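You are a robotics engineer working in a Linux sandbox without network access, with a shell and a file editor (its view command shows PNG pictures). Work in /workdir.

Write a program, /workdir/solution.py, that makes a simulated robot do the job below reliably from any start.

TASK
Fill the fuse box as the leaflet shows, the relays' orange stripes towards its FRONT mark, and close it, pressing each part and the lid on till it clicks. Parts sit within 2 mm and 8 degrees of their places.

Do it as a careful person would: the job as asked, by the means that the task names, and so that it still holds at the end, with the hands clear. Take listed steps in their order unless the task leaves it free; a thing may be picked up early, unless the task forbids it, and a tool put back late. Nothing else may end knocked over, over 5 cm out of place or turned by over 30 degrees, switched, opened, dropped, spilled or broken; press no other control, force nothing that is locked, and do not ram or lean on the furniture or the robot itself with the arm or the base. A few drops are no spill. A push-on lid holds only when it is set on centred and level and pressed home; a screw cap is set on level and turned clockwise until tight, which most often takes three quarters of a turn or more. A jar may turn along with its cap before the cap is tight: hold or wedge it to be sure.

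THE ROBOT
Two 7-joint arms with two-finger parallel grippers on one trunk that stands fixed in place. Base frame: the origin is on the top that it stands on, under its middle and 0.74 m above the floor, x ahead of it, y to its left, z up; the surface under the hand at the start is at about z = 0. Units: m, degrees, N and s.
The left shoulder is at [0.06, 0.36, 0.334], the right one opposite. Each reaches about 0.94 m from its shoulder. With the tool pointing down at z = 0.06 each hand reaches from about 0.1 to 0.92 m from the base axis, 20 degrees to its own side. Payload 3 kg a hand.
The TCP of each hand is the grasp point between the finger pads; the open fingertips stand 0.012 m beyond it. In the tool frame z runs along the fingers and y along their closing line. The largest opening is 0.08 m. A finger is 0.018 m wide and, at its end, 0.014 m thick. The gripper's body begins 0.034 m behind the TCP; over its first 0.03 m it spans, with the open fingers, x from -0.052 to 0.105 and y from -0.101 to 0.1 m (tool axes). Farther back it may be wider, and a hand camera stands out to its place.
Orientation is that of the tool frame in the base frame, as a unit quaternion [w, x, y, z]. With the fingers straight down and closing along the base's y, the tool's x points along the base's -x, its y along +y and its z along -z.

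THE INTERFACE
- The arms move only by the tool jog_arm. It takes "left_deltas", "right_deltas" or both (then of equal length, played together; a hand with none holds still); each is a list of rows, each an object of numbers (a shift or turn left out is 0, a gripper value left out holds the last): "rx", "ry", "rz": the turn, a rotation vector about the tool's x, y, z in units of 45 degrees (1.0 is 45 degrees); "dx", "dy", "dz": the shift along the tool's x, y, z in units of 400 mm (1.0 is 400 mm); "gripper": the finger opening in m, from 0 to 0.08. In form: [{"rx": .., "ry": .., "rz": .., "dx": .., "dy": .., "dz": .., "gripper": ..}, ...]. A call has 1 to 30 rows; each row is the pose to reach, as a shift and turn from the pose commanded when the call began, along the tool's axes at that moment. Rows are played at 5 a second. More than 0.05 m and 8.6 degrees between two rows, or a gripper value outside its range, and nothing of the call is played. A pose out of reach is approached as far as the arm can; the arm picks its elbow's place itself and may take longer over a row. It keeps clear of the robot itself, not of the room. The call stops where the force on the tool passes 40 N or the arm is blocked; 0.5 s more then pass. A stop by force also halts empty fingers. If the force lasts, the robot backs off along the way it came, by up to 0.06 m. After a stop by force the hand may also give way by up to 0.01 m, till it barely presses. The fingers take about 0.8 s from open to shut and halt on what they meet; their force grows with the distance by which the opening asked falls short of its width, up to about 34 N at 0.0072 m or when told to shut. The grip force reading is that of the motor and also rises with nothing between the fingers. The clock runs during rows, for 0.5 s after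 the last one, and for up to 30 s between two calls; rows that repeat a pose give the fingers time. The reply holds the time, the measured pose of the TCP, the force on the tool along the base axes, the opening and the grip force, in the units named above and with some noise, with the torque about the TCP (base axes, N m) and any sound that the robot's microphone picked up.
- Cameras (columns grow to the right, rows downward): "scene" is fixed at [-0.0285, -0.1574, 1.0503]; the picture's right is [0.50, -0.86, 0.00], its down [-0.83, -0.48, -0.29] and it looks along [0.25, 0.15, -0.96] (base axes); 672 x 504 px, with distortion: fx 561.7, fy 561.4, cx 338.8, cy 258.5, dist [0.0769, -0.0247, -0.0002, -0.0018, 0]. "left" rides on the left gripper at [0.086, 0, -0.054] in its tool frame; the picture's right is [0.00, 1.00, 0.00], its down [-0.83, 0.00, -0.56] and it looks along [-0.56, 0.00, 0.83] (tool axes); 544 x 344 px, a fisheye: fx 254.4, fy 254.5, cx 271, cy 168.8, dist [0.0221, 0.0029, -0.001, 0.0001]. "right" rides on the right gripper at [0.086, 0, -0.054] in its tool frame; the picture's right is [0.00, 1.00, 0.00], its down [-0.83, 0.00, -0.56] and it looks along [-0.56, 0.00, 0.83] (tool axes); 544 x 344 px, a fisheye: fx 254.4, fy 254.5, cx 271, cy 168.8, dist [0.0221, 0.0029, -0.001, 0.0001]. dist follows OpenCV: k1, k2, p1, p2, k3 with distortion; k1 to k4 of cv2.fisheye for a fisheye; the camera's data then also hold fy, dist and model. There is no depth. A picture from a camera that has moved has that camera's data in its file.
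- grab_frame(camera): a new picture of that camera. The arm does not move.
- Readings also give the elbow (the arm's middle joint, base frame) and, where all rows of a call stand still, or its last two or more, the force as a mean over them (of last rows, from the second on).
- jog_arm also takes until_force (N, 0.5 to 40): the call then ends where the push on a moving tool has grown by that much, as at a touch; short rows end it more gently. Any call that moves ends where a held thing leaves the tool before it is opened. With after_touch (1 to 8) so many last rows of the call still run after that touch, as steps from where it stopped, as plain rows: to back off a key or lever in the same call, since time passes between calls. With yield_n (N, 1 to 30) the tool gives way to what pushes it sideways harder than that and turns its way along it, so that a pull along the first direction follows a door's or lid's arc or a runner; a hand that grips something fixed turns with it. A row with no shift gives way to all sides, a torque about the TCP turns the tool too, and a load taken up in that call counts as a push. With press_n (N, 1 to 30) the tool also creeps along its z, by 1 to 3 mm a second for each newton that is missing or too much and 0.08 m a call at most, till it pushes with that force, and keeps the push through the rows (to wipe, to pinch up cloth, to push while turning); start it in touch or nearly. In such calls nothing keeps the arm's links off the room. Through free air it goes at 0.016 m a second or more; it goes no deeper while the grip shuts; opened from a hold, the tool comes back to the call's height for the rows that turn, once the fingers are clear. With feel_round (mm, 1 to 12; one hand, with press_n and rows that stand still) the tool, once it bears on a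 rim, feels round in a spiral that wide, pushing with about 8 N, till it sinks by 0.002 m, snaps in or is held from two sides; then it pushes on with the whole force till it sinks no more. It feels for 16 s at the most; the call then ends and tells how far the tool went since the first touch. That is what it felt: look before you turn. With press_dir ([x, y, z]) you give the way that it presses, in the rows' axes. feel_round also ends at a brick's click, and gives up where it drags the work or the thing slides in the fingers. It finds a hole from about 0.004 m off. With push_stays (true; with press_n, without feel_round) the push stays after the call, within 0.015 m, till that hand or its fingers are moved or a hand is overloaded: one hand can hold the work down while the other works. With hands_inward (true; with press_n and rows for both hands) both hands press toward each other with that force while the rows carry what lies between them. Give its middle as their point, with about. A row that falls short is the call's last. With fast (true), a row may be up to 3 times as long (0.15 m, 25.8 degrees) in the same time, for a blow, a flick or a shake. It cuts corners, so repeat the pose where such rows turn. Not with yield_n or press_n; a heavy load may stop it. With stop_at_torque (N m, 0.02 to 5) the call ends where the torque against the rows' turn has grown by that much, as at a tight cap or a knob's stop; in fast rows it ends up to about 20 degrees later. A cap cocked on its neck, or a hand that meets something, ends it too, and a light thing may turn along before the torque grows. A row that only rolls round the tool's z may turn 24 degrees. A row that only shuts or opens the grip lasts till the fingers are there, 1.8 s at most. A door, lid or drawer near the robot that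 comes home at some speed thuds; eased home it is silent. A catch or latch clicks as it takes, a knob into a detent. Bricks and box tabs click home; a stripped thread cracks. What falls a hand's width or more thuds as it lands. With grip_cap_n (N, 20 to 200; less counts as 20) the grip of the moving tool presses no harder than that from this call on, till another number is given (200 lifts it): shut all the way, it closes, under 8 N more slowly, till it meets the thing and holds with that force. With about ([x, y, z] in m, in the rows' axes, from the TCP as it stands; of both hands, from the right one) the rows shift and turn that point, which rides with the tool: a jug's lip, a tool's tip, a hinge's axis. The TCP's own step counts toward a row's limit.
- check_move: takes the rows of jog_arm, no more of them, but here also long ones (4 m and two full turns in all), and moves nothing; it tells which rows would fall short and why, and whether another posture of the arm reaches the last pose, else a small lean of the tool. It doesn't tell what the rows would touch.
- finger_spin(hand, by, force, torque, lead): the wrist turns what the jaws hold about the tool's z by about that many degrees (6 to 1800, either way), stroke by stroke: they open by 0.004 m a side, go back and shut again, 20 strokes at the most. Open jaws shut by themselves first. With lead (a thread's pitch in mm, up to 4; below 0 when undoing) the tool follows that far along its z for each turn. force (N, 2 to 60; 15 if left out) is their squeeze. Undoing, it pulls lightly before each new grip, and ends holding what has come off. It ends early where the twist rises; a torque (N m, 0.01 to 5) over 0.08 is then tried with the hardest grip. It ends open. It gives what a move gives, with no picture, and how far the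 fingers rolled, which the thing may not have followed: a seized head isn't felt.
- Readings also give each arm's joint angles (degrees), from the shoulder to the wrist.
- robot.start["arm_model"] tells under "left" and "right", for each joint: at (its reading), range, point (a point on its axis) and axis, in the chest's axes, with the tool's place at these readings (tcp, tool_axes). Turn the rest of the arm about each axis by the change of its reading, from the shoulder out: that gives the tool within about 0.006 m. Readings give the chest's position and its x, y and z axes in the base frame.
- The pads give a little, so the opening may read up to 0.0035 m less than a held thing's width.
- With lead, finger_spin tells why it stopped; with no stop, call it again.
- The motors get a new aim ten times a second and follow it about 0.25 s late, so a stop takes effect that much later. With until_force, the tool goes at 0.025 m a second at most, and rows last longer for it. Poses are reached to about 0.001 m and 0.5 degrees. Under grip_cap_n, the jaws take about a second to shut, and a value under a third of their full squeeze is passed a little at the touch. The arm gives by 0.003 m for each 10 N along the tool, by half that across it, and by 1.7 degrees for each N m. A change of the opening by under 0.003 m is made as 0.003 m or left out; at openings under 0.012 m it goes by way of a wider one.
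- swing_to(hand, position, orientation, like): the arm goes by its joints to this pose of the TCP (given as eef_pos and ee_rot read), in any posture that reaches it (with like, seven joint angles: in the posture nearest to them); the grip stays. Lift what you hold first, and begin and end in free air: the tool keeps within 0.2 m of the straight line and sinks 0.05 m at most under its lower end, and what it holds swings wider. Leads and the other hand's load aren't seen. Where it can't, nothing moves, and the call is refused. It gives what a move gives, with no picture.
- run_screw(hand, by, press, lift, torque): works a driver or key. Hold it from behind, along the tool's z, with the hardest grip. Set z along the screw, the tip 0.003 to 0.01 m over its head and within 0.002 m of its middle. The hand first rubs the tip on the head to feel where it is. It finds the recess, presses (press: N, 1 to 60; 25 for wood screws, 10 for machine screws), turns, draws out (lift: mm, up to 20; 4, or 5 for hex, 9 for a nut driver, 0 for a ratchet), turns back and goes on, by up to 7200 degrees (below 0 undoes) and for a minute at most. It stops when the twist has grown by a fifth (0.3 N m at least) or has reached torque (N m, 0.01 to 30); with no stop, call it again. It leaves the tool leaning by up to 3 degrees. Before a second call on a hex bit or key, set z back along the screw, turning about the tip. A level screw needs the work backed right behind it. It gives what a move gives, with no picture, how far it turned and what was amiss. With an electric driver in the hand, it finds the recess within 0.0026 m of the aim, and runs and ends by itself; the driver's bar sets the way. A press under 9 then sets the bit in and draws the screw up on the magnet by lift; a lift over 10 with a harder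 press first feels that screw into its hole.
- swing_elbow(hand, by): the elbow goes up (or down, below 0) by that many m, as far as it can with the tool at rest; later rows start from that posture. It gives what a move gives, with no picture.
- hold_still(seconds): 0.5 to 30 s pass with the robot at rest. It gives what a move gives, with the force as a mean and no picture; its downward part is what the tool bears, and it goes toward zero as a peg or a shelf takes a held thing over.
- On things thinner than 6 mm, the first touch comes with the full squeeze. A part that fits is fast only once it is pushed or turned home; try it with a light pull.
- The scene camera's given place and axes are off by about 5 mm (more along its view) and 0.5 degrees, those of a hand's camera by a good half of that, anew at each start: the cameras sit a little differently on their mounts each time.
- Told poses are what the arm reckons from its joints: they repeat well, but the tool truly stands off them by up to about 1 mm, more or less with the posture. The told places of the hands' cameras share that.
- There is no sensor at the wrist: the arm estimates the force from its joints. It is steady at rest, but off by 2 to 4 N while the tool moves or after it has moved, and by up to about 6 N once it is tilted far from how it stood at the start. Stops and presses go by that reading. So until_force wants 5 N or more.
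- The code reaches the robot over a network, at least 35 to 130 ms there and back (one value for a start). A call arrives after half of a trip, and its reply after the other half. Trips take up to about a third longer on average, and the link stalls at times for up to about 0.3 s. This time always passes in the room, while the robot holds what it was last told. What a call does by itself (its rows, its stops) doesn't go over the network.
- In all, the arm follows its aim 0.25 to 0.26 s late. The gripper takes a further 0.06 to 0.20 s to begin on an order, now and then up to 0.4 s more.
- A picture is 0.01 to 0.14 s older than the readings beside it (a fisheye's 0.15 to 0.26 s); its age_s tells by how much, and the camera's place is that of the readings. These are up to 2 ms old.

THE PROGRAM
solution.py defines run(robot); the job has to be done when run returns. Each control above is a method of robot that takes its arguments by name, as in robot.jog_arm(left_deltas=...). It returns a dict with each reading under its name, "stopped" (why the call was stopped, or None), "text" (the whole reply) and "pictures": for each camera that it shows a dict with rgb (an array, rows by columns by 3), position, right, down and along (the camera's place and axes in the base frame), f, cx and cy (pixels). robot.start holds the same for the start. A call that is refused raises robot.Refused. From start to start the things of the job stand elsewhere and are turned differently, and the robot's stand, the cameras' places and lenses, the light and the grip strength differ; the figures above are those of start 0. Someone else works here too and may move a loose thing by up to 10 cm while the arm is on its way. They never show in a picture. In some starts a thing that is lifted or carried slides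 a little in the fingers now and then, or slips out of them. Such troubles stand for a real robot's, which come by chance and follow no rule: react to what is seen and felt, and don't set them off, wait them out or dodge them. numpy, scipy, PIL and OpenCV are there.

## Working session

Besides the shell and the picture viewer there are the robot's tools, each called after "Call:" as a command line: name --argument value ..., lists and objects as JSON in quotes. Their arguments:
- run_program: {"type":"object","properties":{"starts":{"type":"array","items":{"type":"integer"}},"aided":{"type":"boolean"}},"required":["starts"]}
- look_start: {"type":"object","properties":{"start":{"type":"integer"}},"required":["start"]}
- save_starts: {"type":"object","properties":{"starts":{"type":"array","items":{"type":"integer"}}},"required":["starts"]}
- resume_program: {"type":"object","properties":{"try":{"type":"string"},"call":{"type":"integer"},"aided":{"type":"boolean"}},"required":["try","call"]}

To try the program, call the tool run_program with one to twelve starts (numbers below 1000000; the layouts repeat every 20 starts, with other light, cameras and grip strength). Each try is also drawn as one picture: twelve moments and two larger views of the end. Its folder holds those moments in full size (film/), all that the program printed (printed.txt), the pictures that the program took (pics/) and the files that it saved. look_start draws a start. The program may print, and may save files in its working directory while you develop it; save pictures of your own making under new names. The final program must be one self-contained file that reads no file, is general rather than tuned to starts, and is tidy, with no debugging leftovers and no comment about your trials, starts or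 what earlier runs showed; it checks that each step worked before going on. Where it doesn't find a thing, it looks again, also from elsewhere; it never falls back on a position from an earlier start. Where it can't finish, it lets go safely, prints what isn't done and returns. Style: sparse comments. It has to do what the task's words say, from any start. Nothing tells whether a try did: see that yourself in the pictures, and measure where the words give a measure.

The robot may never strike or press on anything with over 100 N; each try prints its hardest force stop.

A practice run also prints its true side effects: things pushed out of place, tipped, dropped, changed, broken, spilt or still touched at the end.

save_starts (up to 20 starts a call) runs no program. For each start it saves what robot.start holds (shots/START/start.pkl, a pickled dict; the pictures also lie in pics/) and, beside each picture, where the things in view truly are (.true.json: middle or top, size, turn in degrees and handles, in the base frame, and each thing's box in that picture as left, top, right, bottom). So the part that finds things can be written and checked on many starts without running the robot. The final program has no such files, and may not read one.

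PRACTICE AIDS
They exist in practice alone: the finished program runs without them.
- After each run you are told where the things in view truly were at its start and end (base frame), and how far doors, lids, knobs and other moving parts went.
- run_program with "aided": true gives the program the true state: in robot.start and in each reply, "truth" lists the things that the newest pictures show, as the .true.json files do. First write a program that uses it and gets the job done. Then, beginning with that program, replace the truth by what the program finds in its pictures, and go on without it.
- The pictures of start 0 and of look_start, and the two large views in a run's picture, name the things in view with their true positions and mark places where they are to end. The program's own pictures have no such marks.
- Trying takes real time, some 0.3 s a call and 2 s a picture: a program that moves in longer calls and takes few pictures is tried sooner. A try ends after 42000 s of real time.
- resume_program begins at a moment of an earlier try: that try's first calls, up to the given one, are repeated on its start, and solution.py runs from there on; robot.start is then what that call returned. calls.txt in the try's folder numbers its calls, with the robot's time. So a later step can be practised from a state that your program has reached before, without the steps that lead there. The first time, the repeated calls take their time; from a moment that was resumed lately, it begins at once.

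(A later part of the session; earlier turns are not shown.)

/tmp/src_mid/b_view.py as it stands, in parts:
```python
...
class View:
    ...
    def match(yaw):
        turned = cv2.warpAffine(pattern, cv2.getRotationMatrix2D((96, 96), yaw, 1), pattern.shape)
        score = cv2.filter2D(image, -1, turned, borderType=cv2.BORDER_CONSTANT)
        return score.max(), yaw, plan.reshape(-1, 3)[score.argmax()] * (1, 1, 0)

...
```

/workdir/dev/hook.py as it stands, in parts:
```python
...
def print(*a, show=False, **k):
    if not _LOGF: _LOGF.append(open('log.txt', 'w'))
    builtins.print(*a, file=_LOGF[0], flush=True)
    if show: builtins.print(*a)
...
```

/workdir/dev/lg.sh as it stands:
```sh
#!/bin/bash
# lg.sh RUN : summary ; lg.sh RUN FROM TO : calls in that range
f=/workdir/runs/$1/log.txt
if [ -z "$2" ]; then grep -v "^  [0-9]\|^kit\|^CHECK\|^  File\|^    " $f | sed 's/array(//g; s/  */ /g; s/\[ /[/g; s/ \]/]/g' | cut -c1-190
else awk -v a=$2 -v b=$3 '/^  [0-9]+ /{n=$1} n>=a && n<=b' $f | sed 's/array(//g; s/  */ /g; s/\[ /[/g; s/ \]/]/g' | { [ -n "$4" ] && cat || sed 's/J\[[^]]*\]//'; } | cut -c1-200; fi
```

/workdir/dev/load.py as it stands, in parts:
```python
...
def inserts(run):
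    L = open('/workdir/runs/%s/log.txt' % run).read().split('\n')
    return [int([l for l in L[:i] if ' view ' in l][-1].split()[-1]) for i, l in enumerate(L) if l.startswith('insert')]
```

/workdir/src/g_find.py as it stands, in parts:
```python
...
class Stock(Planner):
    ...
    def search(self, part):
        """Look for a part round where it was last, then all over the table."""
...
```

Call:
run_program --starts '[205,209,202]' --aided true

```text
start 205: the program ran to its end; ended at 2549 s after 1563 calls; force stops 3, the hardest at 59 N; side effects: none; picture: runs/024_start205/film.png
truly, at the start (base frame, m): black cube relay middle [0.297, 0.225, 0.031], turned -90.0 degrees; grey cube relay middle [0.367, 0.225, 0.031], turned -90.0 degrees; black cube relay middle [0.227, 0.225, 0.031], turned -90.0 degrees; blue micro relay middle [0.367, 0.158, 0.031], turned -90.0 degrees; white micro relay middle [0.227, 0.158, 0.031], turned -90.0 degrees; blue micro relay middle [0.297, 0.158, 0.031], turned -90.0 degrees; green cartridge fuse middle [0.432, -0.192, 0.023], turned -90.0 degrees; pink cartridge fuse middle [0.382, -0.17, 0.023], turned -90.0 degrees; yellow cartridge fuse middle [0.432, -0.238, 0.023], turned -90.0 degrees; blue cartridge fuse middle [0.382, -0.26, 0.023], turned -90.0 degrees; red cartridge fuse middle [0.382, -0.215, 0.023], turned -90.0 degrees; red blade fuse middle [0.302, -0.198, 0.023], turned -90.0 degrees; blue blade fuse middle [0.227, -0.234, 0.023], turned -90.0 degrees; orange blade fuse middle [0.302, -0.27, 0.023], turned -90.0 degrees; yellow blade fuse middle [0.227, -0.162, 0.023], turned -90.0 degrees; red blade fuse middle [0.227, -0.27, 0.023], turned -90.0 degrees
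truly, at the end (base frame, m): black cube relay middle [0.297, -0.012, 0.045], turned -90.0 degrees; grey cube relay middle [0.297, 0.032, 0.045], turned -90.0 degrees; black cube relay middle [0.297, 0.076, 0.045], turned -90.0 degrees; blue micro relay middle [0.297, -0.104, 0.045], turned -90.0 degrees; white micro relay middle [0.297, -0.075, 0.045], turned -90.0 degrees; blue micro relay middle [0.297, -0.047, 0.045], turned -90.0 degrees; green cartridge fuse middle [0.256, 0.077, 0.052], turned -89.0 degrees; pink cartridge fuse middle [0.256, 0.034, 0.052], turned -90.0 degrees; yellow cartridge fuse middle [0.256, -0.009, 0.052], turned -90.0 degrees; blue cartridge fuse middle [0.256, -0.053, 0.052], turned -90.0 degrees; red cartridge fuse middle [0.256, -0.096, 0.052], turned -90.0 degrees; red blade fuse middle [0.218, 0.085, 0.049], turned -90.0 degrees; blue blade fuse middle [0.218, -0.104, 0.049], turned -90.0 degrees; orange blade fuse middle [0.218, 0.031, 0.049], turned -90.0 degrees; yellow blade fuse middle [0.218, 0.004, 0.049], turned -90.0 degrees; red blade fuse middle [0.218, -0.023, 0.049], turned -90.0 degrees
SETBACK the red blade fuse does not find its socket
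SETBACK the blue blade fuse does not find its socket
SETBACK the blue blade fuse does not find its socket
SETBACK the left hand fell short
SETBACK the brown blade fuse does not find its socket
SETBACK the brown blade fuse is not where it was seen
SETBACK the blue blade fuse does not find its socket
SETBACK the blue blade fuse does not find its socket
real 5183 cpu 163 views 179

start 209: the program ran to its end; ended at 2700 s after 1582 calls; force stops 13, the hardest at 67 N; side effects: fb lid is still touched; picture: runs/024_start209/film.png
truly, at the start (base frame, m): black cube relay middle [0.297, 0.225, 0.031], turned -90.0 degrees; grey cube relay middle [0.367, 0.225, 0.031], turned -90.0 degrees; black cube relay middle [0.227, 0.225, 0.031], turned -90.0 degrees; blue micro relay middle [0.367, 0.158, 0.031], turned -90.0 degrees; white micro relay middle [0.227, 0.158, 0.031], turned -90.0 degrees; blue micro relay middle [0.297, 0.158, 0.031], turned -90.0 degrees; green cartridge fuse middle [0.432, -0.192, 0.023], turned -90.0 degrees; pink cartridge fuse middle [0.382, -0.17, 0.023], turned -90.0 degrees; yellow cartridge fuse middle [0.432, -0.238, 0.023], turned -90.0 degrees; blue cartridge fuse middle [0.382, -0.26, 0.023], turned -90.0 degrees; red cartridge fuse middle [0.382, -0.215, 0.023], turned -90.0 degrees; red blade fuse middle [0.302, -0.198, 0.023], turned -90.0 degrees; blue blade fuse middle [0.227, -0.234, 0.023], turned -90.0 degrees; orange blade fuse middle [0.332, -0.294, 0.009], turned -93.0 degrees; yellow blade fuse middle [0.227, -0.162, 0.023], turned -90.0 degrees; red blade fuse middle [0.227, -0.27, 0.023], turned -90.0 degrees
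truly, at the end (base frame, m): black cube relay middle [0.618, -0.4, 0.39], turned -180.0 degrees; grey cube relay middle [0.574, -0.4, 0.391], turned -180.0 degrees; black cube relay middle [0.53, -0.401, 0.392], turned -180.0 degrees; blue micro relay middle [0.438, -0.401, 0.394], turned -180.0 degrees; white micro relay middle [0.466, -0.401, 0.393], turned -179.0 degrees; blue micro relay middle [0.494, -0.401, 0.393], turned -179.0 degrees; green cartridge fuse middle [0.618, -0.359, 0.397], turned -180.0 degrees; pink cartridge fuse middle [0.575, -0.359, 0.398], turned -179.0 degrees; yellow cartridge fuse middle [0.532, -0.36, 0.399], turned -179.0 degrees; blue cartridge fuse middle [0.488, -0.36, 0.4], turned -179.0 degrees; red cartridge fuse middle [0.445, -0.36, 0.401], turned -180.0 degrees; red blade fuse middle [0.626, -0.321, 0.395], turned -179.0 degrees; blue blade fuse middle [0.437, -0.322, 0.398], turned -179.0 degrees; orange blade fuse middle [0.572, -0.321, 0.396], turned 1.0 degrees; yellow blade fuse middle [0.545, -0.321, 0.396], turned -179.0 degrees; red blade fuse middle [0.518, -0.322, 0.397], turned -179.0 degrees
SETBACK a part slipped out of the fingers
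SETBACK the fingers did not close on the black cube relay
SETBACK no free way for the right hand
SETBACK the orange blade fuse is not where it was seen
SETBACK the red blade fuse does not find its socket
SETBACK the red blade fuse does not find its socket
SETBACK the blue blade fuse does not find its socket
SETBACK the blue blade fuse does not find its socket
SETBACK a part slipped out of the fingers
SETBACK the black lid did not click home
SETBACK the black lid did not click home
SETBACK the black lid does not find its socket
SETBACK the right hand was stopped on its way
SETBACK the right hand was stopped on its way
SETBACK the right hand was stopped on its way
SETBACK the right hand was stopped on its way
SETBACK the right hand was stopped on its way
SETBACK the right hand was stopped on its way
SETBACK the right hand was stopped on its way
Stopped: the black lid could not be fitted (the right hand was stopped on its way). Not fitted: black lid
real 5443 cpu 230 views 187

start 202: the program ran to its end; ended at 386 s after 171 calls; force stops 0; side effects: none; picture: runs/024_start202/film.png
truly, at the start (base frame, m): black cube relay middle [0.247, 0.275, 0.031], turned -90.0 degrees; grey cube relay middle [0.317, 0.275, 0.031], turned -90.0 degrees; black cube relay middle [0.177, 0.275, 0.031], turned -90.0 degrees; blue micro relay middle [0.317, 0.208, 0.031], turned -90.0 degrees; white micro relay middle [0.177, 0.208, 0.031], turned -90.0 degrees; blue micro relay middle [0.247, 0.208, 0.031], turned -90.0 degrees; green cartridge fuse middle [0.382, -0.142, 0.023], turned -90.0 degrees; pink cartridge fuse middle [0.313, -0.109, 0.018], turned -3.0 degrees; yellow cartridge fuse middle [0.382, -0.188, 0.023], turned -90.0 degrees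; blue cartridge fuse middle [0.332, -0.21, 0.023], turned -90.0 degrees; red cartridge fuse middle [0.332, -0.165, 0.023], turned -90.0 degrees; red blade fuse middle [0.271, -0.132, 0.015], turned 136.0 degrees; blue blade fuse middle [0.177, -0.184, 0.023], turned -90.0 degrees; orange blade fuse middle [0.252, -0.22, 0.023], turned -90.0 degrees; yellow blade fuse middle [0.177, -0.112, 0.023], turned -90.0 degrees; red blade fuse middle [0.177, -0.22, 0.023], turned -90.0 degrees
truly, at the end (base frame, m): black cube relay middle [0.246, 0.126, 0.045], turned -90.0 degrees; grey cube relay middle [0.247, 0.082, 0.045], turned -90.0 degrees; black cube relay middle [0.177, 0.275, 0.031], turned -90.0 degrees; blue micro relay middle [0.317, 0.208, 0.031], turned -90.0 degrees; white micro relay middle [0.177, 0.208, 0.031], turned -90.0 degrees; blue micro relay middle [0.247, 0.208, 0.031], turned -90.0 degrees; green cartridge fuse middle [0.382, -0.142, 0.023], turned -90.0 degrees; pink cartridge fuse middle [0.313, -0.109, 0.018], turned -3.0 degrees; yellow cartridge fuse middle [0.382, -0.188, 0.023], turned -90.0 degrees; blue cartridge fuse middle [0.332, -0.21, 0.023], turned -90.0 degrees; red cartridge fuse middle [0.332, -0.165, 0.023], turned -90.0 degrees; red blade fuse middle [0.292, -0.144, 0.015], turned 170.0 degrees; blue blade fuse middle [0.177, -0.184, 0.023], turned -90.0 degrees; orange blade fuse middle [0.252, -0.22, 0.023], turned -90.0 degrees; yellow blade fuse middle [0.177, -0.112, 0.023], turned -90.0 degrees; red blade fuse middle [0.177, -0.22, 0.023], turned -90.0 degrees
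SETBACK no free way for the right hand
 2, 2, 2))
  File "solution.py", line 526, in snap
    return snap([kind.body] + marked, pose, sights, leeway)
  File "solution.py", line 636, in snap
    off = misses(move)
  File "solution.py", line 632, in misses
    return np.concatenate([((view.project(at @ points) - pixels) * across).sum(1)
                           for view, points, pixels, across in edges])
ValueError: need at least one array to concatenate

real 400 cpu 95 views 31
```

```bash
cd /workdir && bash dev/lg.sh 024_start205 | grep -v "check\|^stripe\|^held" | cut -c1-150 | tail -130
```

```text
pressed 5.6 False
RESULT green blade fuse left f2.4 t2.0 t1.1* e1.1 HOME
PLAN brown blade fuse fit left 1.0
measure brown blade fuse flat q0.50 rough [-1.3 -0.2 -0.] [-0. -0. 1.1] fine [-0.7 -0.1 -0.] [-0. -0. 0.]
insert brown blade fuse left labels 19 [-0.31 -0.1 0.03] [0.64 -0.9 0.03] [-0.03 -0. -0.2]
offer (0, 0) 6.3
offer (1.6, 0) 6.8
offer (-1.6, 0) 6.8
offer (0, 1.2) 6.3
offer (0, -1.2) 7.5
offer (3.2, 0) 7.8
offer (-3.2, 0) 7.8
regrip touch 0.4
measure brown blade fuse flat q0.49 rough [-1. -0.9 -0.] [-0. 0. -5.7] fine [-0.5 -0.2 -0.] [0. 0. -0.2]
insert brown blade fuse left labels 19 [-0.01 0.18 -0.26] [0.63 -0.72 -0.26] [-0.05 -0.01 -0.2]
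offer (0, 0) 6.5
offer (1.6, 0) 6.2
offer (-1.6, 0) 7.1
offer (0, 1.2) 6.3
offer (0, -1.2) 6.1
offer (3.2, 0) 6.4
offer (-3.2, 0) 9.7
SETBACK the brown blade fuse does not find its socket
box 19 [0.23 0.35 0.] [0.85 -0.38 0.]
measure brown blade fuse q-0.37 rough [0.8 -4.6 2.] [-0.5 0.4 1.4] fine [0.8 -4.1 3.5] [-2.1 -0.4 0.7]
find brown blade fuse 4 [1625, 632, 489] ([200.81, 215.5 , 14.5]), [0., -1., -0.]), [1., 0., 0.]))
PLAN brown blade fuse aside right 5.9
measure brown blade fuse flat q0.86 rough [-0.7 0.3 -0.] [-0. 0. -1.] fine [-0.6 0. -0.] [0. -0. -0.6]
PLAN brown blade fuse pass right 3.6
measure brown blade fuse flat q0.56 rough [0.8 0.7 -0.] [-0. 0. -0.7] fine [0.9 0.3 -0.] [0. 0. -0.2]
measure brown blade fuse q0.58 rough [0.3 -0.3 1.1] [0.2 1.4 -3.2] fine [0. 0.1 0.9] [-1.7 1.4 -2.2]
regrip touch 0.4
measure brown blade fuse flat q-0.01 rough [1. 1.9 0.] [0. -0. 4.5] fine [-0.1 1. 0.] [0. -0. -0.3]
SETBACK the brown blade fuse is not where it was seen
box 19 [-0.35 0.06 -0.13] [0.5 -0.32 -0.13]
measure brown blade fuse q0.08 rough [-5.7 7.3 -2.] [-0.9 -1.6 6.6] fine [-5.9 6.6 -2.6] [-3.3 -2.2 6.3]
find brown blade fuse 4 [1840, 626, 602] ([166.24, 176.59, 14.5]), [-0.51, 0.86, -0.]), [0.86, 0.51, -0.]))
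PLAN brown blade fuse aside right 5.3
measure brown blade fuse flat q0.51 rough [0. 0.1 -0.] [-0. -0. 1.1] fine [0.1 -0. -0.] [0. 0. 0.6]
PLAN brown blade fuse pass right 3.6
measure brown blade fuse flat q0.82 rough [0. -0.1 -0.] [-0. -0. 0.5] fine [0.2 -0.1 -0.] [-0. 0. 0.4]
measure brown blade fuse q0.51 rough [0.1 -0.7 0.7] [-0.3 1.6 -4.4] fine [0.2 0.1 0.6] [-0.6 0.6 -0.3]
regrip touch 0.3
measure brown blade fuse flat q0.22 rough [-1.3 0.5 -0.] [-0. 0. 4.7] fine [-1.1 0.2 -0.] [-0. -0. 1.4]
insert brown blade fuse left labels 19 [0.26 0.12 -0.32] [0.76 -0.2 -0.32] [-0.04 -0.01 -0.14]
offer (0, 0) 6.2
offer (1.6, 0) 6.5
offer (-1.6, 0) 6.9
offer (0, 1.2) 6.3
offer (0, -1.2) 6.6
offer (3.2, 0) 7.7
offer (-3.2, 0) 9.7
regrip touch -0.0
measure brown blade fuse flat q0.51 rough [-0.8 0.5 -0.] [-0. 0. 4.9] fine [0.2 0.7 -0.] [-0. 0. 4.4]
insert brown blade fuse left labels 19 [-0.24 -0.67 -0.24] [0.52 -0.87 -0.24] [-0.03 -0.03 -0.2]
offer (0, 0) 6.4
offer (1.6, 0) 6.2
offer (-1.6, 0) 7.3
offer (0, 1.2) 5.9
pressed 5.7 False
RESULT brown blade fuse left f2.3 t0.1* e0.1 HOME
PLAN blue blade fuse fit left 1.0
measure blue blade fuse flat q0.68 rough [-1.1 -0.1 -0.] [-0. -0. 1.6] fine [-0.9 -0.1 -0.] [0. -0. 0.3]
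insert blue blade fuse left labels 17 [0.14 0.52 -0.39] [0.66 -0.34 -0.39] [-0.03 -0. -0.31]
offer (0, 0) 6.4
offer (1.6, 0) 6.2
offer (-1.6, 0) 7.4
offer (0, 1.2) 6.1
offer (0, -1.2) 6.3
offer (3.2, 0) 7.0
offer (-3.2, 0) 10.8
regrip touch -0.2
measure blue blade fuse flat q0.55 rough [-0.3 -0.1 0.] [0. -0. -1.9] fine [0.5 -0. 0.] [0. 0. -0.3]
insert blue blade fuse left labels 19 [-0.3 0.42 -0.27] [0.36 0.08 -0.27] [-0.05 0.01 -0.37]
offer (0, 0) 6.0
offer (1.6, 0) 6.3
offer (-1.6, 0) 6.6
offer (0, 1.2) 6.5
offer (0, -1.2) 6.3
offer (3.2, 0) 7.7
offer (-3.2, 0) 7.6
SETBACK the blue blade fuse does not find its socket
box 19 [-0.09 0.17 0.07] [0.27 0.25 0.07]
measure blue blade fuse q-0.29 rough [1.6 -4.7 2.1] [-0.5 0. -0.2] fine [1.7 -4.6 4.3] [2.7 -0.6 0.1]
find blue blade fuse 4 [2210] ([176.5 , 139.68, 14.5]), [-0.01, -1. , 0.]), [1. , -0.01, -0.]))
PLAN blue blade fuse aside right 6.0
measure blue blade fuse flat q0.90 rough [-0.3 0.5 -0.] [-0. 0. -0.5] fine [-0.1 0.1 -0.] [-0. -0. 0.1]
PLAN blue blade fuse pass right 3.6
measure blue blade fuse flat q0.76 rough [1.2 0.1 -0.] [0. -0. -2.] fine [0.7 -0.1 -0.] [0. 0. 0.4]
measure blue blade fuse q0.70 rough [0.3 -1.3 1.2] [1.4 1.2 -6.] fine [0.4 -0.6 1.] [0. 0.4 -3.5]
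regrip touch 0.5
measure blue blade fuse flat q0.56 rough [-1.1 0.6 0.] [-0. 0. -0.1] fine [-1.5 0.4 0.] [0. -0. 0.2]
insert blue blade fuse left labels 14 [0.26 -0.63 -0.26] [0.53 -0.38 -0.26] [-0. -0.04 -0.27]
offer (0, 0) 6.8
offer (1.6, 0) 6.5
offer (-1.6, 0) 7.6
offer (0, 1.2) 6.8
offer (0, -1.2) 6.7
offer (3.2, 0) 6.8
offer (-3.2, 0) 7.5
regrip touch -0.1
measure blue blade fuse flat q0.58 rough [0.9 -0.4 -0.] [-0. 0. 7.1] fine [0.4 -0.6 -0.] [-0. 0. 5.7]
insert blue blade fuse left labels 14 [-0.09 0.31 -0.08] [0.44 -0.07 -0.08] [-0.01 -0.02 -0.43]
offer (0, 0) 6.1
offer (1.6, 0) 6.4
offer (-1.6, 0) 7.2
offer (0, 1.2) 6.9
offer (0, -1.2) 6.3
offer (3.2, 0) 7.1
offer (-3.2, 0) 11.2
SETBACK the blue blade fuse does not find its socket
box 19 [-0.32 0.5 -0.11] [0.12 0.43 -0.11]
measure blue blade fuse q-0.09 rough [4.8 -4.6 1.1] [-0.9 2.5 2.7] fine [4.6 -5. 1.8] [1.4 0.7 -1.6]
find blue blade fuse 4 [2226] ([182.46, 192.66, 14.5]), [0.5 , -0.87, 0.]), [0.87, 0.5 , -0.]))
PLAN blue blade fuse pass left 4.4
measure blue blade fuse flat q0.84 rough [-0.1 0.1 -0.] [-0. -0. -0.9] fine [-0.2 0.4 -0.] [-0. -0. -1.2]
measure blue blade fuse q0.67 rough [-0.5 1.6 0.2] [-0.3 -0.1 4.3] fine [-0.3 1.4 -0.5] [1.5 -0.2 -0.5]
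regrip touch -0.7
measure blue blade fuse flat q0.56 rough [-1.4 0.2 -0.] [0. 0. 0.4] fine [-0.8 0.2 -0.] [0. 0. -0.3]
insert blue blade fuse right labels 25 [-0.7 0.32 0.55] [-0.58 0.75 0.55] [0.03 -0.01 -0.14]
offer (0, 0) 5.8
pressed 2.3 False
RESULT blue blade fuse right f1.8 t-0.3* e-0.3 HOME
PLAN black lid fit right 0.8
measure black lid flat q0.96 rough [-0. -0.7 -0.] [-0. 0. -0.3] fine [-0.3 -0.7 -0.] [-0. 0. -0.1]
insert black lid right labels 21 [0.78 -0.26 0.36] [0.21 0.48 0.36] [-0.07 -0. -0.09]
offer (0, 0) 1.6
pressed 0.5 True
RESULT black lid right f0.5 t0.5* e0.5 HOME
real 5183 cpu 163 views 179
```

View /workdir/runs/024_start205/film.png

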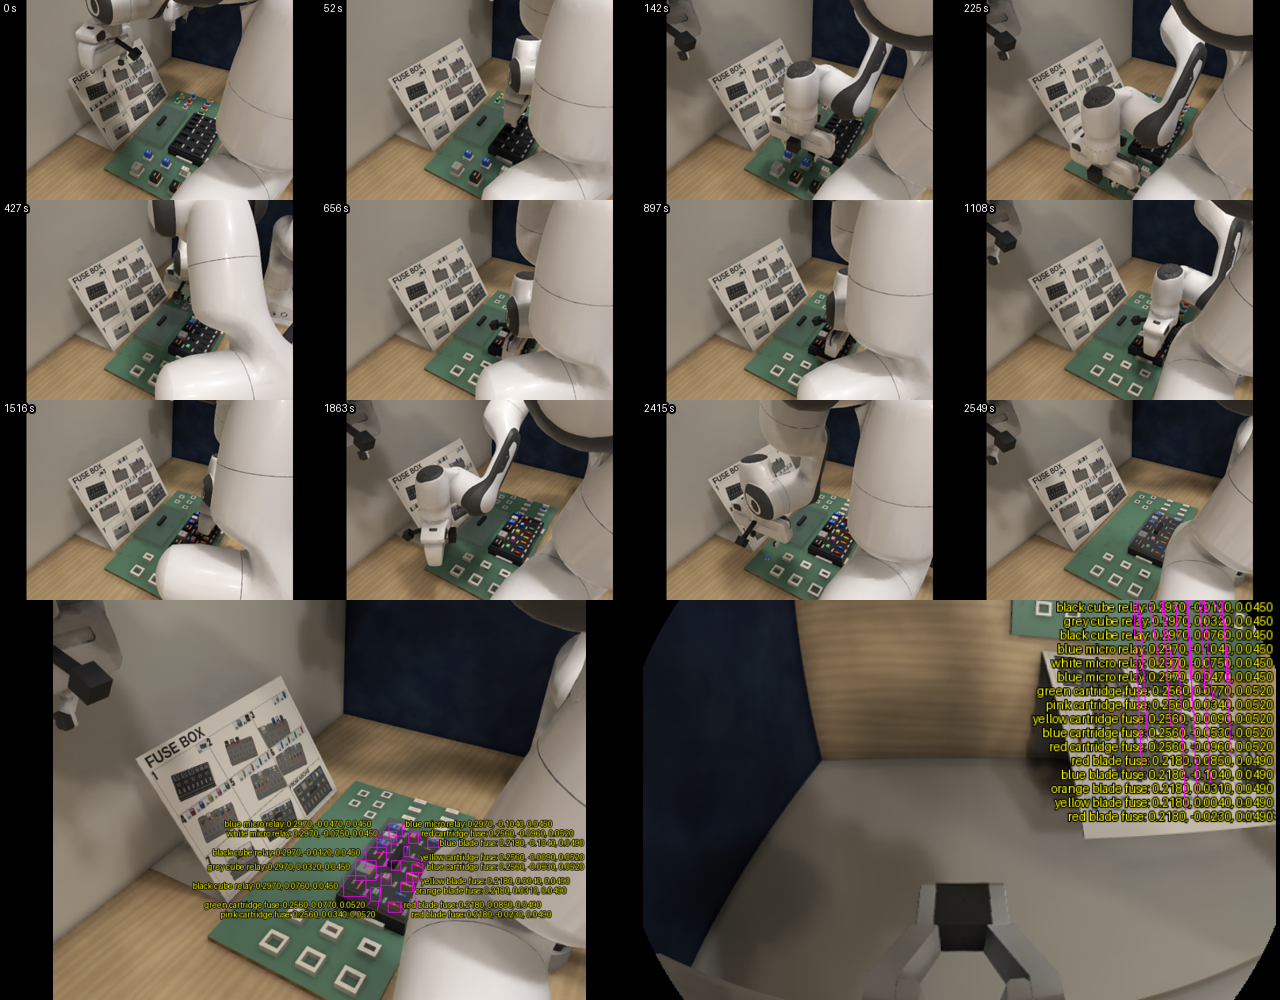

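```bash
cd /workdir && cat > dev/brief.py <<'EOF'
# brief.py RUN... : one line per attempt
import sys, re
for run in sys.argv[1:]:
    out = []; t = 0
    for l in open('/workdir/runs/%s/log.txt' % run):
        m = re.match(r'  (\d+) (\d+)s', l)
        if m: n, t = m.groups()
        w = l.split()
        if l.startswith('PLAN'): out.append('\n%s %ss %s' % (n, t, ' '.join(x[:5] for x in w[1:] if x not in ('fuse', 'relay'))))
        elif l.startswith('measure'): out.append(re.search(r'q\S+', l).group(0))
        elif l.startswith('insert'): out.append('L' + w[w.index('labels') + 1])
        elif l.startswith('offer'): out.append('o' + w[-1])
        elif l.startswith('regrip'): out.append('RG' + w[-1])
        elif l.startswith('pressed'): out.append('p' + w[1] + '*' * (w[2] == 'True'))
        elif l.startswith('RESULT'): out.append(' '.join(x for x in w[3:] if x not in ('fuse', 'relay', 'left', 'right')))
        elif l.startswith('SETBACK'): out.append('\n   !%s %s' % (n, ' '.join(w[1:])))
        elif l.startswith('find'): out.append('find' + re.sub(r'array|\s+', ' ', l[l.index('['):]).replace('  ', ' ')[:75])
        elif l.startswith('Stopped') or l.startswith('real'): out.append('\n' + l.strip()[:100])
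    print(run, ' '.join(out))
EOF
python dev/brief.py 024_start205 024_start209 024_start202
```

```text
024_start205 
84 146s black cube fit right 0.9 q0.86 L24 o6.6 p3.6 f3.5 t-0.1* e-0.1 HOME 
111 186s grey cube fit right 0.9 q0.60 L22 o7.2 p3.9 f3.8 t0.0* e0.0 HOME 
135 222s black cube fit right 0.9 q0.81 L24 o6.6 p3.7 f3.8 t-0.1* e-0.1 HOME 
160 258s blue micro fit right 0.9 q0.84 L24 o7.7 p4.1 f3.9 t0.0* e0.0 HOME 
184 293s white micro fit right 1.0 q0.82 L23 o7.5 p4.0 f3.7 t-0.1* e-0.1 HOME 
208 328s blue micro fit left 1.0 q0.84 L18 o9.8 p4.0 f4.2 t-0.2* e-0.2 HOME 
235 370s green cartr fit right 1.0 q0.53 L16 o5.9 p-0.2* f0.0 t-0.1* e-0.1 HOME 
262 411s pink cartr fit left 1.0 q0.59 L17 o6.5 p0.1* f0.9 t-0.4* e-0.4 HOME 
290 454s yello cartr fit left 1.0 q0.58 L20 o6.5 p0.0* f0.0 t-0.1* e-0.1 HOME 
315 490s blue cartr fit left 1.0 q0.58 L21 o6.7 p0.7* f0.3 t-0.1* e-0.1 HOME 
340 526s red cartr fit left 1.0 q0.51 L19 o6.2 p-0.0* f0.1 t-0.1* e-0.1 HOME 
366 561s red blade fit left 1.6 q0.60 L12 o6.6 o6.7 o7.5 o6.3 o6.8 o9.0 o9.9 RG-0.2 q0.57 L21 o6.3 o7.3 o7.4 o8.1 o9.2 o9.6 o9.7 
   !432 the red blade fuse does not find its socket q-0.13 find[2069] ( ([208.89, 217.91, 14.5 ]), ([ 0.49, -0.87, -0. ]), ([0.87, 0.49, 0 
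458 708s red blade pass left 3.6 q0.68 q0.43 RG0.6 q0.55 L20 o6.3 o6.3 o7.1 o5.9 p3.4 f3.6 t0.0* e0.0 HOME 
518 808s blue blade fit left 1.2 q0.63 L23 o6.7 o7.3 o6.9 o6.2 o7.0 o7.9 o10.2 RG0.4 q0.60 L18 o6.5 o6.4 o6.8 o6.3 o8.9 o10.2 o10.6 
   !587 the blue blade fuse does not find its socket q-0.02 find[2214] ( ([183.53, 193.21, 14.5 ]), ([ 0.5 , -0.86, 0. ]), ([ 0.86, 0.5 , - 
613 966s blue blade pass left 3.6 q0.82 q0.43 RG-0.8 q0.58 L20 o6.3 o6.6 o6.6 o6.8 o6.2 o7.3 o7.4 RG0.1 q0.58 L20 o6.2 o6.7 o7.0 o6.8 o6.2 o7.3 o7.6 
   !703 the blue blade fuse does not find its socket q0.76 
727 1161s blue blade fit right 1.0 q0.66 L20 o6.2 o6.3 o6.0 p5.4 f2.9 t0.2* e0.2 HOME 
764 1223s orang blade fit left 1.1 q0.66 L22 o7.1 o6.7 o7.0 o7.2 o6.0 p2.1* f2.0 t0.5* e0.5 HOME 
801 1284s yello blade fit left 1.0 q0.68 L22 o6.2 o6.8 o6.3 o6.7 o6.6 o11.2 o6.9 RG0.0 q0.58 L23 o6.0 p2.8 f2.3 t0.4* e0.4 HOME 
859 1372s red blade fit left 1.0 
   !866 the left hand fell short q0.45 
878 1408s red blade fit left 1.0 q0.73 L21 o3.3 p2.8 f5.9 t3.4 t2.6 t2.2 e0.4 HOME 
914 1463s green blade fit left 1.0 q0.40 L21 o6.1 o6.3 o6.8 o6.0 p5.6 f2.4 t2.0 t1.1* e1.1 HOME 
949 1518s brown blade fit left 1.0 q0.50 L19 o6.3 o6.8 o6.8 o6.3 o7.5 o7.8 o7.8 RG0.4 q0.49 L19 o6.5 o6.2 o7.1 o6.3 o6.1 o6.4 o9.7 
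   !1010 the brown blade fuse does not find its socket q-0.37 find[1625, 632, 489] ( ([200.81, 215.5 , 14.5 ]), ([ 0., -1., -0.]), ([1., 0.,  
1038 1657s brown blade aside right 5.9 q0.86 
1059 1705s brown blade pass right 3.6 q0.56 q0.58 RG0.4 q-0.01 
   !1100 the brown blade fuse is not where it was seen q0.08 find[1840, 626, 602] ( ([166.24, 176.59, 14.5 ]), ([-0.51, 0.86, -0. ]), ([ 0.8 
1131 1822s brown blade aside right 5.3 q0.51 
1152 1870s brown blade pass right 3.6 q0.82 q0.51 RG0.3 q0.22 L19 o6.2 o6.5 o6.9 o6.3 o6.6 o7.7 o9.7 RG-0.0 q0.51 L19 o6.4 o6.2 o7.3 o5.9 p5.7 f2.3 t0.1* e0.1 HOME 
1244 2016s blue blade fit left 1.0 q0.68 L17 o6.4 o6.2 o7.4 o6.1 o6.3 o7.0 o10.8 RG-0.2 q0.55 L19 o6.0 o6.3 o6.6 o6.5 o6.3 o7.7 o7.6 
   !1310 the blue blade fuse does not find its socket q-0.29 find[2210] ( ([176.5 , 139.68, 14.5 ]), ([-0.01, -1. , 0. ]), ([ 1. , -0.01, -0 
1338 2168s blue blade aside right 6.0 q0.90 
1359 2216s blue blade pass right 3.6 q0.76 q0.70 RG0.5 q0.56 L14 o6.8 o6.5 o7.6 o6.8 o6.7 o6.8 o7.5 RG-0.1 q0.58 L14 o6.1 o6.4 o7.2 o6.9 o6.3 o7.1 o11.2 
   !1453 the blue blade fuse does not find its socket q-0.09 find[2226] ( ([182.46, 192.66, 14.5 ]), ([ 0.5 , -0.87, 0. ]), ([ 0.87, 0.5 , - 
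1480 2419s blue blade pass left 4.4 q0.84 q0.67 RG-0.7 q0.56 L25 o5.8 p2.3 f1.8 t-0.3* e-0.3 HOME 
1534 2508s black lid fit right 0.8 q0.96 L21 o1.6 p0.5* f0.5 t0.5* e0.5 HOME 
real 5183 cpu 163 views 179
024_start209 find[797, 104] ( ([ 75.08, -284.5 , 0. ]), ([ 0., 0., -1.]), ([ 1. , -0.08, 0.  
84 148s black cube fit right 0.9 q0.67 L20 o11.8 o12.1 o7.6 p2.3 f2.1 t0.0* e0.0 HOME 
115 223s grey cube fit right 0.9 q0.53 L26 o10.0 p4.1 f3.9 t0.1* e0.1 HOME 
139 260s black cube fit right 0.9 q0.72 
   !149 a part slipped out of the fingers q-0.77 find[1664, 953] ( ([-24.25, 232.43, 22.57]), ([-0.04, -0.08, -1. ]), ([ 0.01, 1 
160 299s black cube pass right 1.5 q0.82 q0.20 
   !187 the fingers did not close on the black cube relay 
   !196 no free way for the right hand q0.53 find[6902] ( ([202.16, 234.48, 46.17]), ([-0.1 , 0.02, 0.99]), ([-0.99, 0. , -0 
221 443s black cube fit left 1.5 q0.83 L28 o8.4 p7.9 f7.8 t0.0* e0.0 HOME 
251 500s blue micro fit right 0.9 q0.89 L25 o7.7 p4.0 f3.6 t0.0* e0.0 HOME 
278 544s white micro fit right 1.0 q0.75 L24 o10.5 o7.1 p2.7 f2.6 t-0.2* e-0.2 HOME 
305 584s blue micro fit left 1.0 q0.87 L18 o10.9 o11.3 o9.5 p3.7 f4.2 t0.1* e0.1 HOME 
336 635s green cartr fit right 1.0 q0.47 L18 o5.7 p-0.4* f-0.2 t-0.4* e-0.4 HOME 
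364 678s pink cartr fit left 1.0 q0.63 L17 o6.3 p-0.0* f0.4 t0.1* e0.1 HOME 
392 722s yello cartr fit left 1.0 q0.61 L19 o6.6 p-0.1* f0.4 t0.1* e0.1 HOME 
417 759s blue cartr fit left 1.0 q0.44 L19 o6.8 p0.7* f1.0 t0.0* e0.0 HOME 
442 794s red cartr fit left 1.0 q0.57 L18 o6.5 p-0.1* f0.1 t0.0* e0.0 HOME 
468 830s red blade fit left 1.6 q0.59 L21 o6.5 o6.5 o9.0 o6.0 p2.9 f5.5 t2.5 t2.0 t0.5* e0.5 HOME 
504 886s blue blade fit left 1.2 q0.69 L21 o6.0 p2.8 f2.9 t0.3* e0.3 HOME 
530 924s orang blade pass left 2.8 q0.45 q0.64 RG0.7 q0.17 
   !569 the orange blade fuse is not where it was seen q-0.16 find[1768] ( ([202.39, 216.21, 14.5 ]), ([ 0., -1., 0.]), ([ 1., 0., -0.]))  
597 1060s orang blade aside right 5.9 q0.85 
615 1097s orang blade pass left 3.6 q0.81 q0.68 RG1.0 q0.30 L24 o6.2 o6.9 o7.5 o8.8 o8.4 o9.5 o11.8 RG3.0 q0.27 L25 o6.8 o6.8 o7.9 o7.8 o6.0 p5.9 f5.7 t2.2 t1.3* t0.2* e0.2 HOME 
717 1264s yello blade fit left 1.0 q0.67 L20 o5.9 p3.7 f3.9 t0.5* e0.5 HOME 
747 1311s red blade fit left 1.0 q0.53 L21 o7.6 o7.9 o7.6 o7.5 o7.4 o10.3 o8.0 RG3.1 q0.52 L21 o6.3 o6.8 o6.4 o6.7 o6.7 o7.5 o7.2 
   !809 the red blade fuse does not find its socket q-0.02 find[1808] ( ([208.93, 219.73, 14.5 ]), ([ 0.49, -0.87, 0. ]), ([0.87, 0.49, 0. 
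833 1455s red blade pass left 3.6 q0.74 q0.41 RG-1.1 q0.49 L21 o6.9 o7.6 o9.6 o6.1 o6.3 o7.4 o7.3 RG-0.2 q0.49 L19 o6.4 o7.2 o7.7 o8.0 o8.5 o10.1 o7.4 
   !929 the red blade fuse does not find its socket q0.17 find[1780] ( ([164.67, 252.2 , 14.5 ]), ([-0.5 , 0.86, 0. ]), ([0.86, 0.5 , 0.  
957 1673s red blade pass right 3.6 q0.79 q0.46 RG-0.6 q0.51 L21 o7.2 o7.5 o7.6 o7.2 o6.7 o7.8 o7.7 RG0.2 q0.52 L21 o5.8 p3.4 f1.8 t0.3* e0.3 HOME 
1041 1812s green blade fit left 1.0 q0.53 L18 o6.5 o7.4 o6.2 o6.0 p5.9 f5.6 t2.5 t-0.1* e-0.1 HOME 
1077 1865s brown blade fit left 1.0 q0.49 L18 o5.9 p2.8 f2.7 t0.6* e0.6 HOME 
1103 1900s blue blade fit left 1.0 q0.67 L13 o6.2 o6.4 o6.1 o6.2 o6.2 o6.9 o6.9 RG0.7 q0.60 L14 o6.3 o7.0 o6.5 o6.6 o6.4 o9.4 o7.1 
   !1166 the blue blade fuse does not find its socket q-0.13 find[1874] ( ([209.89, 192.06, 14.5 ]), ([ 0.51, -0.86, 0. ]), ([ 0.86, 0.51, - 
1191 2039s blue blade pass right 3.9 q0.73 q0.71 RG0.1 q0.58 L15 o8.4 o9.5 o8.6 o8.4 o8.1 o9.2 o9.1 RG1.5 q0.61 L13 o6.4 o6.4 o6.7 o6.8 o6.3 o7.5 o7.3 
   !1283 the blue blade fuse does not find its socket q0.44 find[1865] ( ([176.18, 177.34, 14.5 ]), ([0., 1., 0.]), ([ 1., -0., -0.]))  
1306 2239s blue blade aside right 5.9 q0.83 
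   !1319 a part slipped out of the fingers q-0.94 find[1912] ( ([177.68, 166. , 14.5 ]), ([ 0.04, -1. , 0. ]), ([ 1. , 0.04, -0.  
1340 2314s blue blade aside right 6.4 q0.83 
1359 2357s blue blade pass right 4.1 q0.84 q0.71 RG0.0 q0.56 L16 o6.3 o6.1 o7.4 o6.2 o5.9 p5.6 f4.1 t2.3 t0.5* e0.5 HOME 
1425 2467s black lid fit left 0.8 q0.80 L22 o1.4 p1.2 f1.9 t1.9* t1.8* t1.8* e1.8 FAILED 
   !1455 the black lid did not click home q0.86 f8.2 e8.2 FAILED 
   !1480 the black lid did not click home q0.70 
1501 2599s black lid fit right 0.8 q0.64 L21 o6.3 o8.2 o9.2 o8.6 o7.3 o10.4 o8.1 
   !1535 the black lid does not find its socket 
   !1539 the right hand was stopped on its way 
   !1544 the right hand was stopped on its way 
   !1551 the right hand was stopped on its way 
   !1556 the right hand was stopped on its way 
   !1561 the right hand was stopped on its way 
   !1566 the right hand was stopped on its way 
   !1571 the right hand was stopped on its way 
Stopped: the black lid could not be fitted (the right hand was stopped on its way). Not fitted: blac 
real 5443 cpu 230 views 187
024_start202 find[3702] ( ([ 107.47, -159.64, 18. ]), ([-0.05, -1. , 0. ]), ([-0., 0., -1.]) find[2726] ( ([ 72.64, -179.12, 14.5 ]), ([ 0.69, -0.73, 0. ]), ([ 0.73, 0.69,  
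82 160s red blade drag left 0.0 q0.87 q0.84 
110 242s black cube fit right 0.9 q0.78 L19 o7.5 p3.8 f4.1 t0.0* e0.0 HOME 
140 306s grey cube fit right 0.9 q0.66 L24 o9.1 p3.9 f4.0 t0.1* e0.1 HOME 
166 345s black cube aside right 1.8 
   !168 no free way for the right hand 
real 400 cpu 95 views 31
```

```bash
cd /workdir && bash dev/lg.sh 024_start202 160 175 J; echo ======; bash dev/lg.sh 024_start209 1425 1512 | grep -v "view\|CHECK\|check"
```

```text
 160 337s r jog7 p[247.3 82.8 87.4] r[0.1 -0.1 90.2] F[0 0 0] w34.0 J[53 16 13 141 -9 23 -17] 
 161 338s r jog2 p[247.3 82.8 87.4] r[0.1 -0.1 90.2] F[0 0 -1] w0.0 J[53 16 13 141 -9 23 -17] 
 162 339s r jog2 p[247.2 83.2 86.3] r[0.1 -0.1 90.2] F[1 -1 0] w0.0 J[53 17 13 141 -9 23 -16] 
 163 341s r jog6 p[247.6 82.4 79.4] r[0. 0. 90.1] F[-2 -2 7] w0.0 J[53 18 12 141 -10 22 -16] 
 164 343s r jog6 p[247.2 82.3 75.5] r[0.1 -0.3 90.2] F[-2 -5 28] w0.0 J[53 18 12 141 -10 22 -16] ['heard: snap']
RESULT grey cube relay right f4.0 t0.1* e0.1 HOME
 165 344s r jog2 p[246.5 80. 86.] r[0.1 -0.1 90.2] F[-2 1 1] w0.0 J[52 16 13 141 -9 23 -16] 
 166 345s r jog2 p[246. 81.1 88.4] r[0. 0. 89.7] F[-1 0 1] w0.0 J[52 16 13 141 -9 23 -16] 
CHECK 7 advance black cube relay call 166
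PLAN black cube relay aside right 1.8
 168 380s r jog22 p[535. -358.5 430.5] r[0. 0. 0.2] F[1 0 2] w0.0 J[15 -16 -13 121 -4 75 3] 
SETBACK no free way for the right hand
 170 385s r jog22 p[227.3 40.7 179.1] r[-0.1 0. -0.5] F[1 0 1] w80.0 J[41 -4 27 149 3 35 65] 
 171 view 30
box 19 [0.31 -0.22 -0.02] [-0.17 -0.07 -0.02]
CHECK 8 search black cube relay call 171
 2, 2, 2))
 File "solution.py", line 526, in snap
 return snap([kind.body] + marked, pose, sights, leeway)
 File "solution.py", line 636, in snap
 off = misses(move)
 File "solution.py", line 632, in misses
 return np.concatenate([((view.project(at @ points) - pixels) * across).sum(1)
 for view, points, pixels, across in edges])
ValueError: need at least one array to concatenate

real 400 cpu 95 views 31
======
 1425 2467s l jog2 p[217.2 -103.3 91.9] r[-0.2 0.2 179.9] F[0 -1 -1] w0.0  
PLAN black lid fit left 0.8
 1426 2469s l swi0 p[217.4 -104.3 93.] r[-0.2 0.2 179.9] F[-1 -1 -1] w0.0  
 1428 2473s l jog17 p[410.6 -64.6 98.8] r[-0.3 0.3 -90.1] F[-2 -2 -1] w21.9  
 1430 2475s l jog6 p[410.5 -10.4 98.3] r[-0.3 0.3 -90.1] F[-1 -2 0] w21.9  
 1431 2476s l jog2 p[410.3 -9.7 85.5] r[-0.1 0.3 -90.1] F[-1 -2 0] w21.9  
measure black lid flat q0.80 rough [0.3 1.5 -0.] [-0. -0. 1.2] fine [-0.3 0.8 -0.] [0. -0. -0.3]
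 1433 2478s l jog2 p[410. -9.2 69.8] r[-0.1 0.1 -90.1] F[-1 -2 0] w21.9  
 1434 2481s l jog11 p[410.5 -9.1 54.2] r[-0.3 0.3 -90.1] F[-1 -3 0] w21.9  
 1435 2482s l jog2 p[410.4 -9.1 54.2] r[-0.1 0.1 -90.1] F[-2 -2 1] w13.6  
held [0. 0. 2.71] [-0. 0. -90.]
 1436 2484s l jog5 p[409.9 -9.1 71.4] r[-0.1 0.3 -90.1] F[-1 -2 -3] w13.6  
 1437 2486s l jog6 p[409.9 -9.2 118.3] r[-0.3 0.3 -90.1] F[0 -2 -3] w13.6  
 1439 2488s l jog9 p[254.9 -9.7 118.3] r[0.1 0.3 -90.3] F[0 -2 -2] w13.6  
 1440 2489s l jog2 p[255. -9.8 99.9] r[0.1 0.3 -90.3] F[-1 -2 -1] w13.6  
insert black lid left labels 22 [0.31 0.35 -0.22] [-0.18 0.64 -0.22] [0.04 -0.03 -0.25]
 1442 2491s l jog2 p[255.2 -10.1 95.4] r[0.1 0.3 -90.3] F[0 -2 -1] w13.6  
 1443 2493s l jog6 p[255.2 -9.4 87.1] r[-0. 0.1 -90.3] F[-3 1 7] w13.6  
offer (0, 0) 1.4
 1444 2494s l jog6 p[255.4 -9.5 86.9] r[0.1 -0. -90.2] F[-4 3 20] w13.6  
pressed 1.2 False
 1445 2496s l jog7 p[254.8 -9.4 104.5] r[-0. -0. -90.2] F[0 -2 -1] w20.6  ['heard: snap']
 1446 2498s l jog2 p[254.8 -9.4 104.5] r[0.1 0.1 -90.2] F[-1 -1 -1] w0.0  
 1447 2499s l jog2 p[254.8 -9.5 104.5] r[0.1 0.1 -90.2] F[0 -1 -1] w0.0  
 1448 2500s l jog5 p[255.1 -9.1 97.8] r[-0. -0. -90.3] F[-1 1 7] w0.0  
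 1449 2502s l jog6 p[255.1 -9.2 97.8] r[0.1 -0.3 -90.3] F[-3 4 28] w0.0  
 1450 2504s l jog5 p[255.2 -9.2 97.7] r[0.1 -0.4 -90.3] F[-3 3 33] w0.0  
 1451 2507s l jog15 p[255.3 -9.4 97.8] r[-0. -0.1 -90.3] F[-3 3 20] w0.0  
 1452 2510s l jog8 p[255.3 -9.4 97.7] r[0.1 -0.4 -90.3] F[-3 3 33] w0.0  
 1453 2513s l jog15 p[255.5 -9.5 97.8] r[0.1 -0.3 -90.3] F[-2 0 19] w0.0  
 1454 2515s l jog8 p[255.5 -9.6 97.7] r[0.1 -0.4 -90.3] F[-2 3 33] w0.0  
RESULT black lid left f1.9 t1.9* t1.8* t1.8* e1.8 FAILED
 1455 2516s l jog2 p[253.9 -6.6 106.6] r[-0. -0. -90.2] F[-1 -2 -1] w0.0  
SETBACK the black lid did not click home
 1456 2518s l jog5 p[253.6 -6.8 138.] r[-0. -0. -90.2] F[-1 -1 -2] w0.0  
 1458 2522s l jog17 p[275.4 -10.7 180.6] r[-0.2 0.2 0.1] F[-1 -1 -1] w80.1  
box 16 [0.15 -1.11 0.09] [-0.02 -0.47 0.09]
 1461 2528s l jog17 p[255. -10. 120.3] r[-0.1 0.1 -89.8] F[0 -2 0] w80.1  
 1464 2532s l jog17 p[254.9 -9.9 120.2] r[0.2 0.5 -179.7] F[0 -2 -1] w80.1  
 1467 2539s l jog30 p[534.6 359.6 430.8] r[-0.1 0. 0.1] F[0 -3 -1] w80.1  
 1469 2544s r jog20 p[255.2 -9.3 119.8] r[-0.1 0. 0.] F[0 0 1] w79.6  
 1472 2549s r jog17 p[255.3 -9.1 119.4] r[-0.1 -0.3 90.2] F[1 1 1] w79.6  
measure black lid q0.86 rough [-0.8 0.3 -0.5] [-2. -0.6 1.7] fine [-0.1 -0.8 -1.9] [0. -0.1 -0.1]
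 1475 2552s r jog2 p[255.2 -10.4 114.4] r[0. 0.3 90.2] F[1 2 1] w0.0  
 1476 2553s r jog2 p[255.2 -10.4 114.4] r[0. 0.3 90.2] F[1 2 1] w0.0  
 1477 2554s r jog2 p[255.2 -10.4 114.4] r[0. 0.3 90.2] F[1 2 1] w0.0  
 1478 2557s r jog9 p[255.4 -10.7 103.8] r[0. 0.3 90.2] F[1 0 2] w0.0  
RESULT black lid right f8.2 e8.2 FAILED
 1479 2558s r jog2 p[255.4 -10.4 125.9] r[0. 0.3 90.2] F[0 -1 1] w0.0  
 1480 2559s r jog2 p[255.2 -11.1 123.5] r[-0.1 -0.4 89.6] F[0 0 1] w0.0  
SETBACK the black lid did not click home
 1481 2560s r jog5 p[255.2 -11.2 152.9] r[-0.1 -0.4 89.6] F[1 0 2] w0.0  
 1483 2565s r jog20 p[536.7 -359.4 427.7] r[0.1 0.1 0.3] F[0 1 1] w0.0  
 1484 2566s r jog2 p[535.4 -360.1 428.9] r[0.1 0. -0.2] F[0 0 1] w0.0  
 1486 2570s l jog19 p[275.4 -9.3 178.5] r[-0.1 -0.1 0.3] F[0 -2 0] w80.1  
box 12 [0.02 0.33 0.01] [0. -0.14 0.01]
 1488 2574s l swi0 p[275.4 -9.2 178.4] r[-0.1 -0.1 0.3] F[0 -1 0] w80.1  
 1490 2578s l jog17 p[255.9 -9.7 118.8] r[0.1 0.1 -89.9] F[0 -2 0] w80.1  
 1493 2582s l jog17 p[255.8 -9.6 118.8] r[0.4 0.2 -179.7] F[0 -1 0] w80.1  
 1496 2589s l jog30 p[535.4 360.3 429.5] r[0.2 0.2 -0.2] F[-1 -2 -1] w80.1  
 1498 2594s r jog20 p[256.1 -10. 119.5] r[0. 0.2 -0.3] F[0 0 2] w80.1  
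 1501 2599s r jog17 p[256.2 -9.6 119.4] r[0.1 0.3 90.1] F[1 0 1] w80.1  
measure black lid q0.70 rough [1.9 1.8 -3.3] [0.5 -1.6 -4.2] fine [1.6 1.1 -3.2] [0.3 -1.2 0.2]
PLAN black lid fit right 0.8
 1503 2602s r swi0 p[256.2 -9.7 119.4] r[0.1 0.3 90.1] F[1 0 1] w80.1  
 1505 2603s r jog6 p[257.8 45.7 136.4] r[0. 0.1 89.8] F[0 -2 2] w22.3  
 1507 2606s r jog6 p[258.1 -9. 136.4] r[0. 0.1 89.8] F[0 1 0] w22.3  
 1508 2606s r jog2 p[258.3 -9. 124.1] r[0.1 0.3 89.8] F[0 0 2] w22.3  
measure black lid flat q0.64 rough [-3.2 0.7 -0.] [0. -0. -1.3] fine [-2.4 0.2 -0.] [0. -0. -0.1]
 1510 2609s r jog2 p[255.6 -8.6 107.6] r[0. 0.1 89.8] F[0 -1 2] w22.3  
 1511 2612s r jog11 p[255.6 -8.7 91.6] r[0. 0.1 89.8] F[0 0 3] w22.3  
 1512 2613s r jog2 p[255.5 -8.6 91.6] r[0.1 0.3 89.8] F[1 1 3] w13.3  
held [0.67 0. 2.41] [-0.06 -0.06 90.]
```

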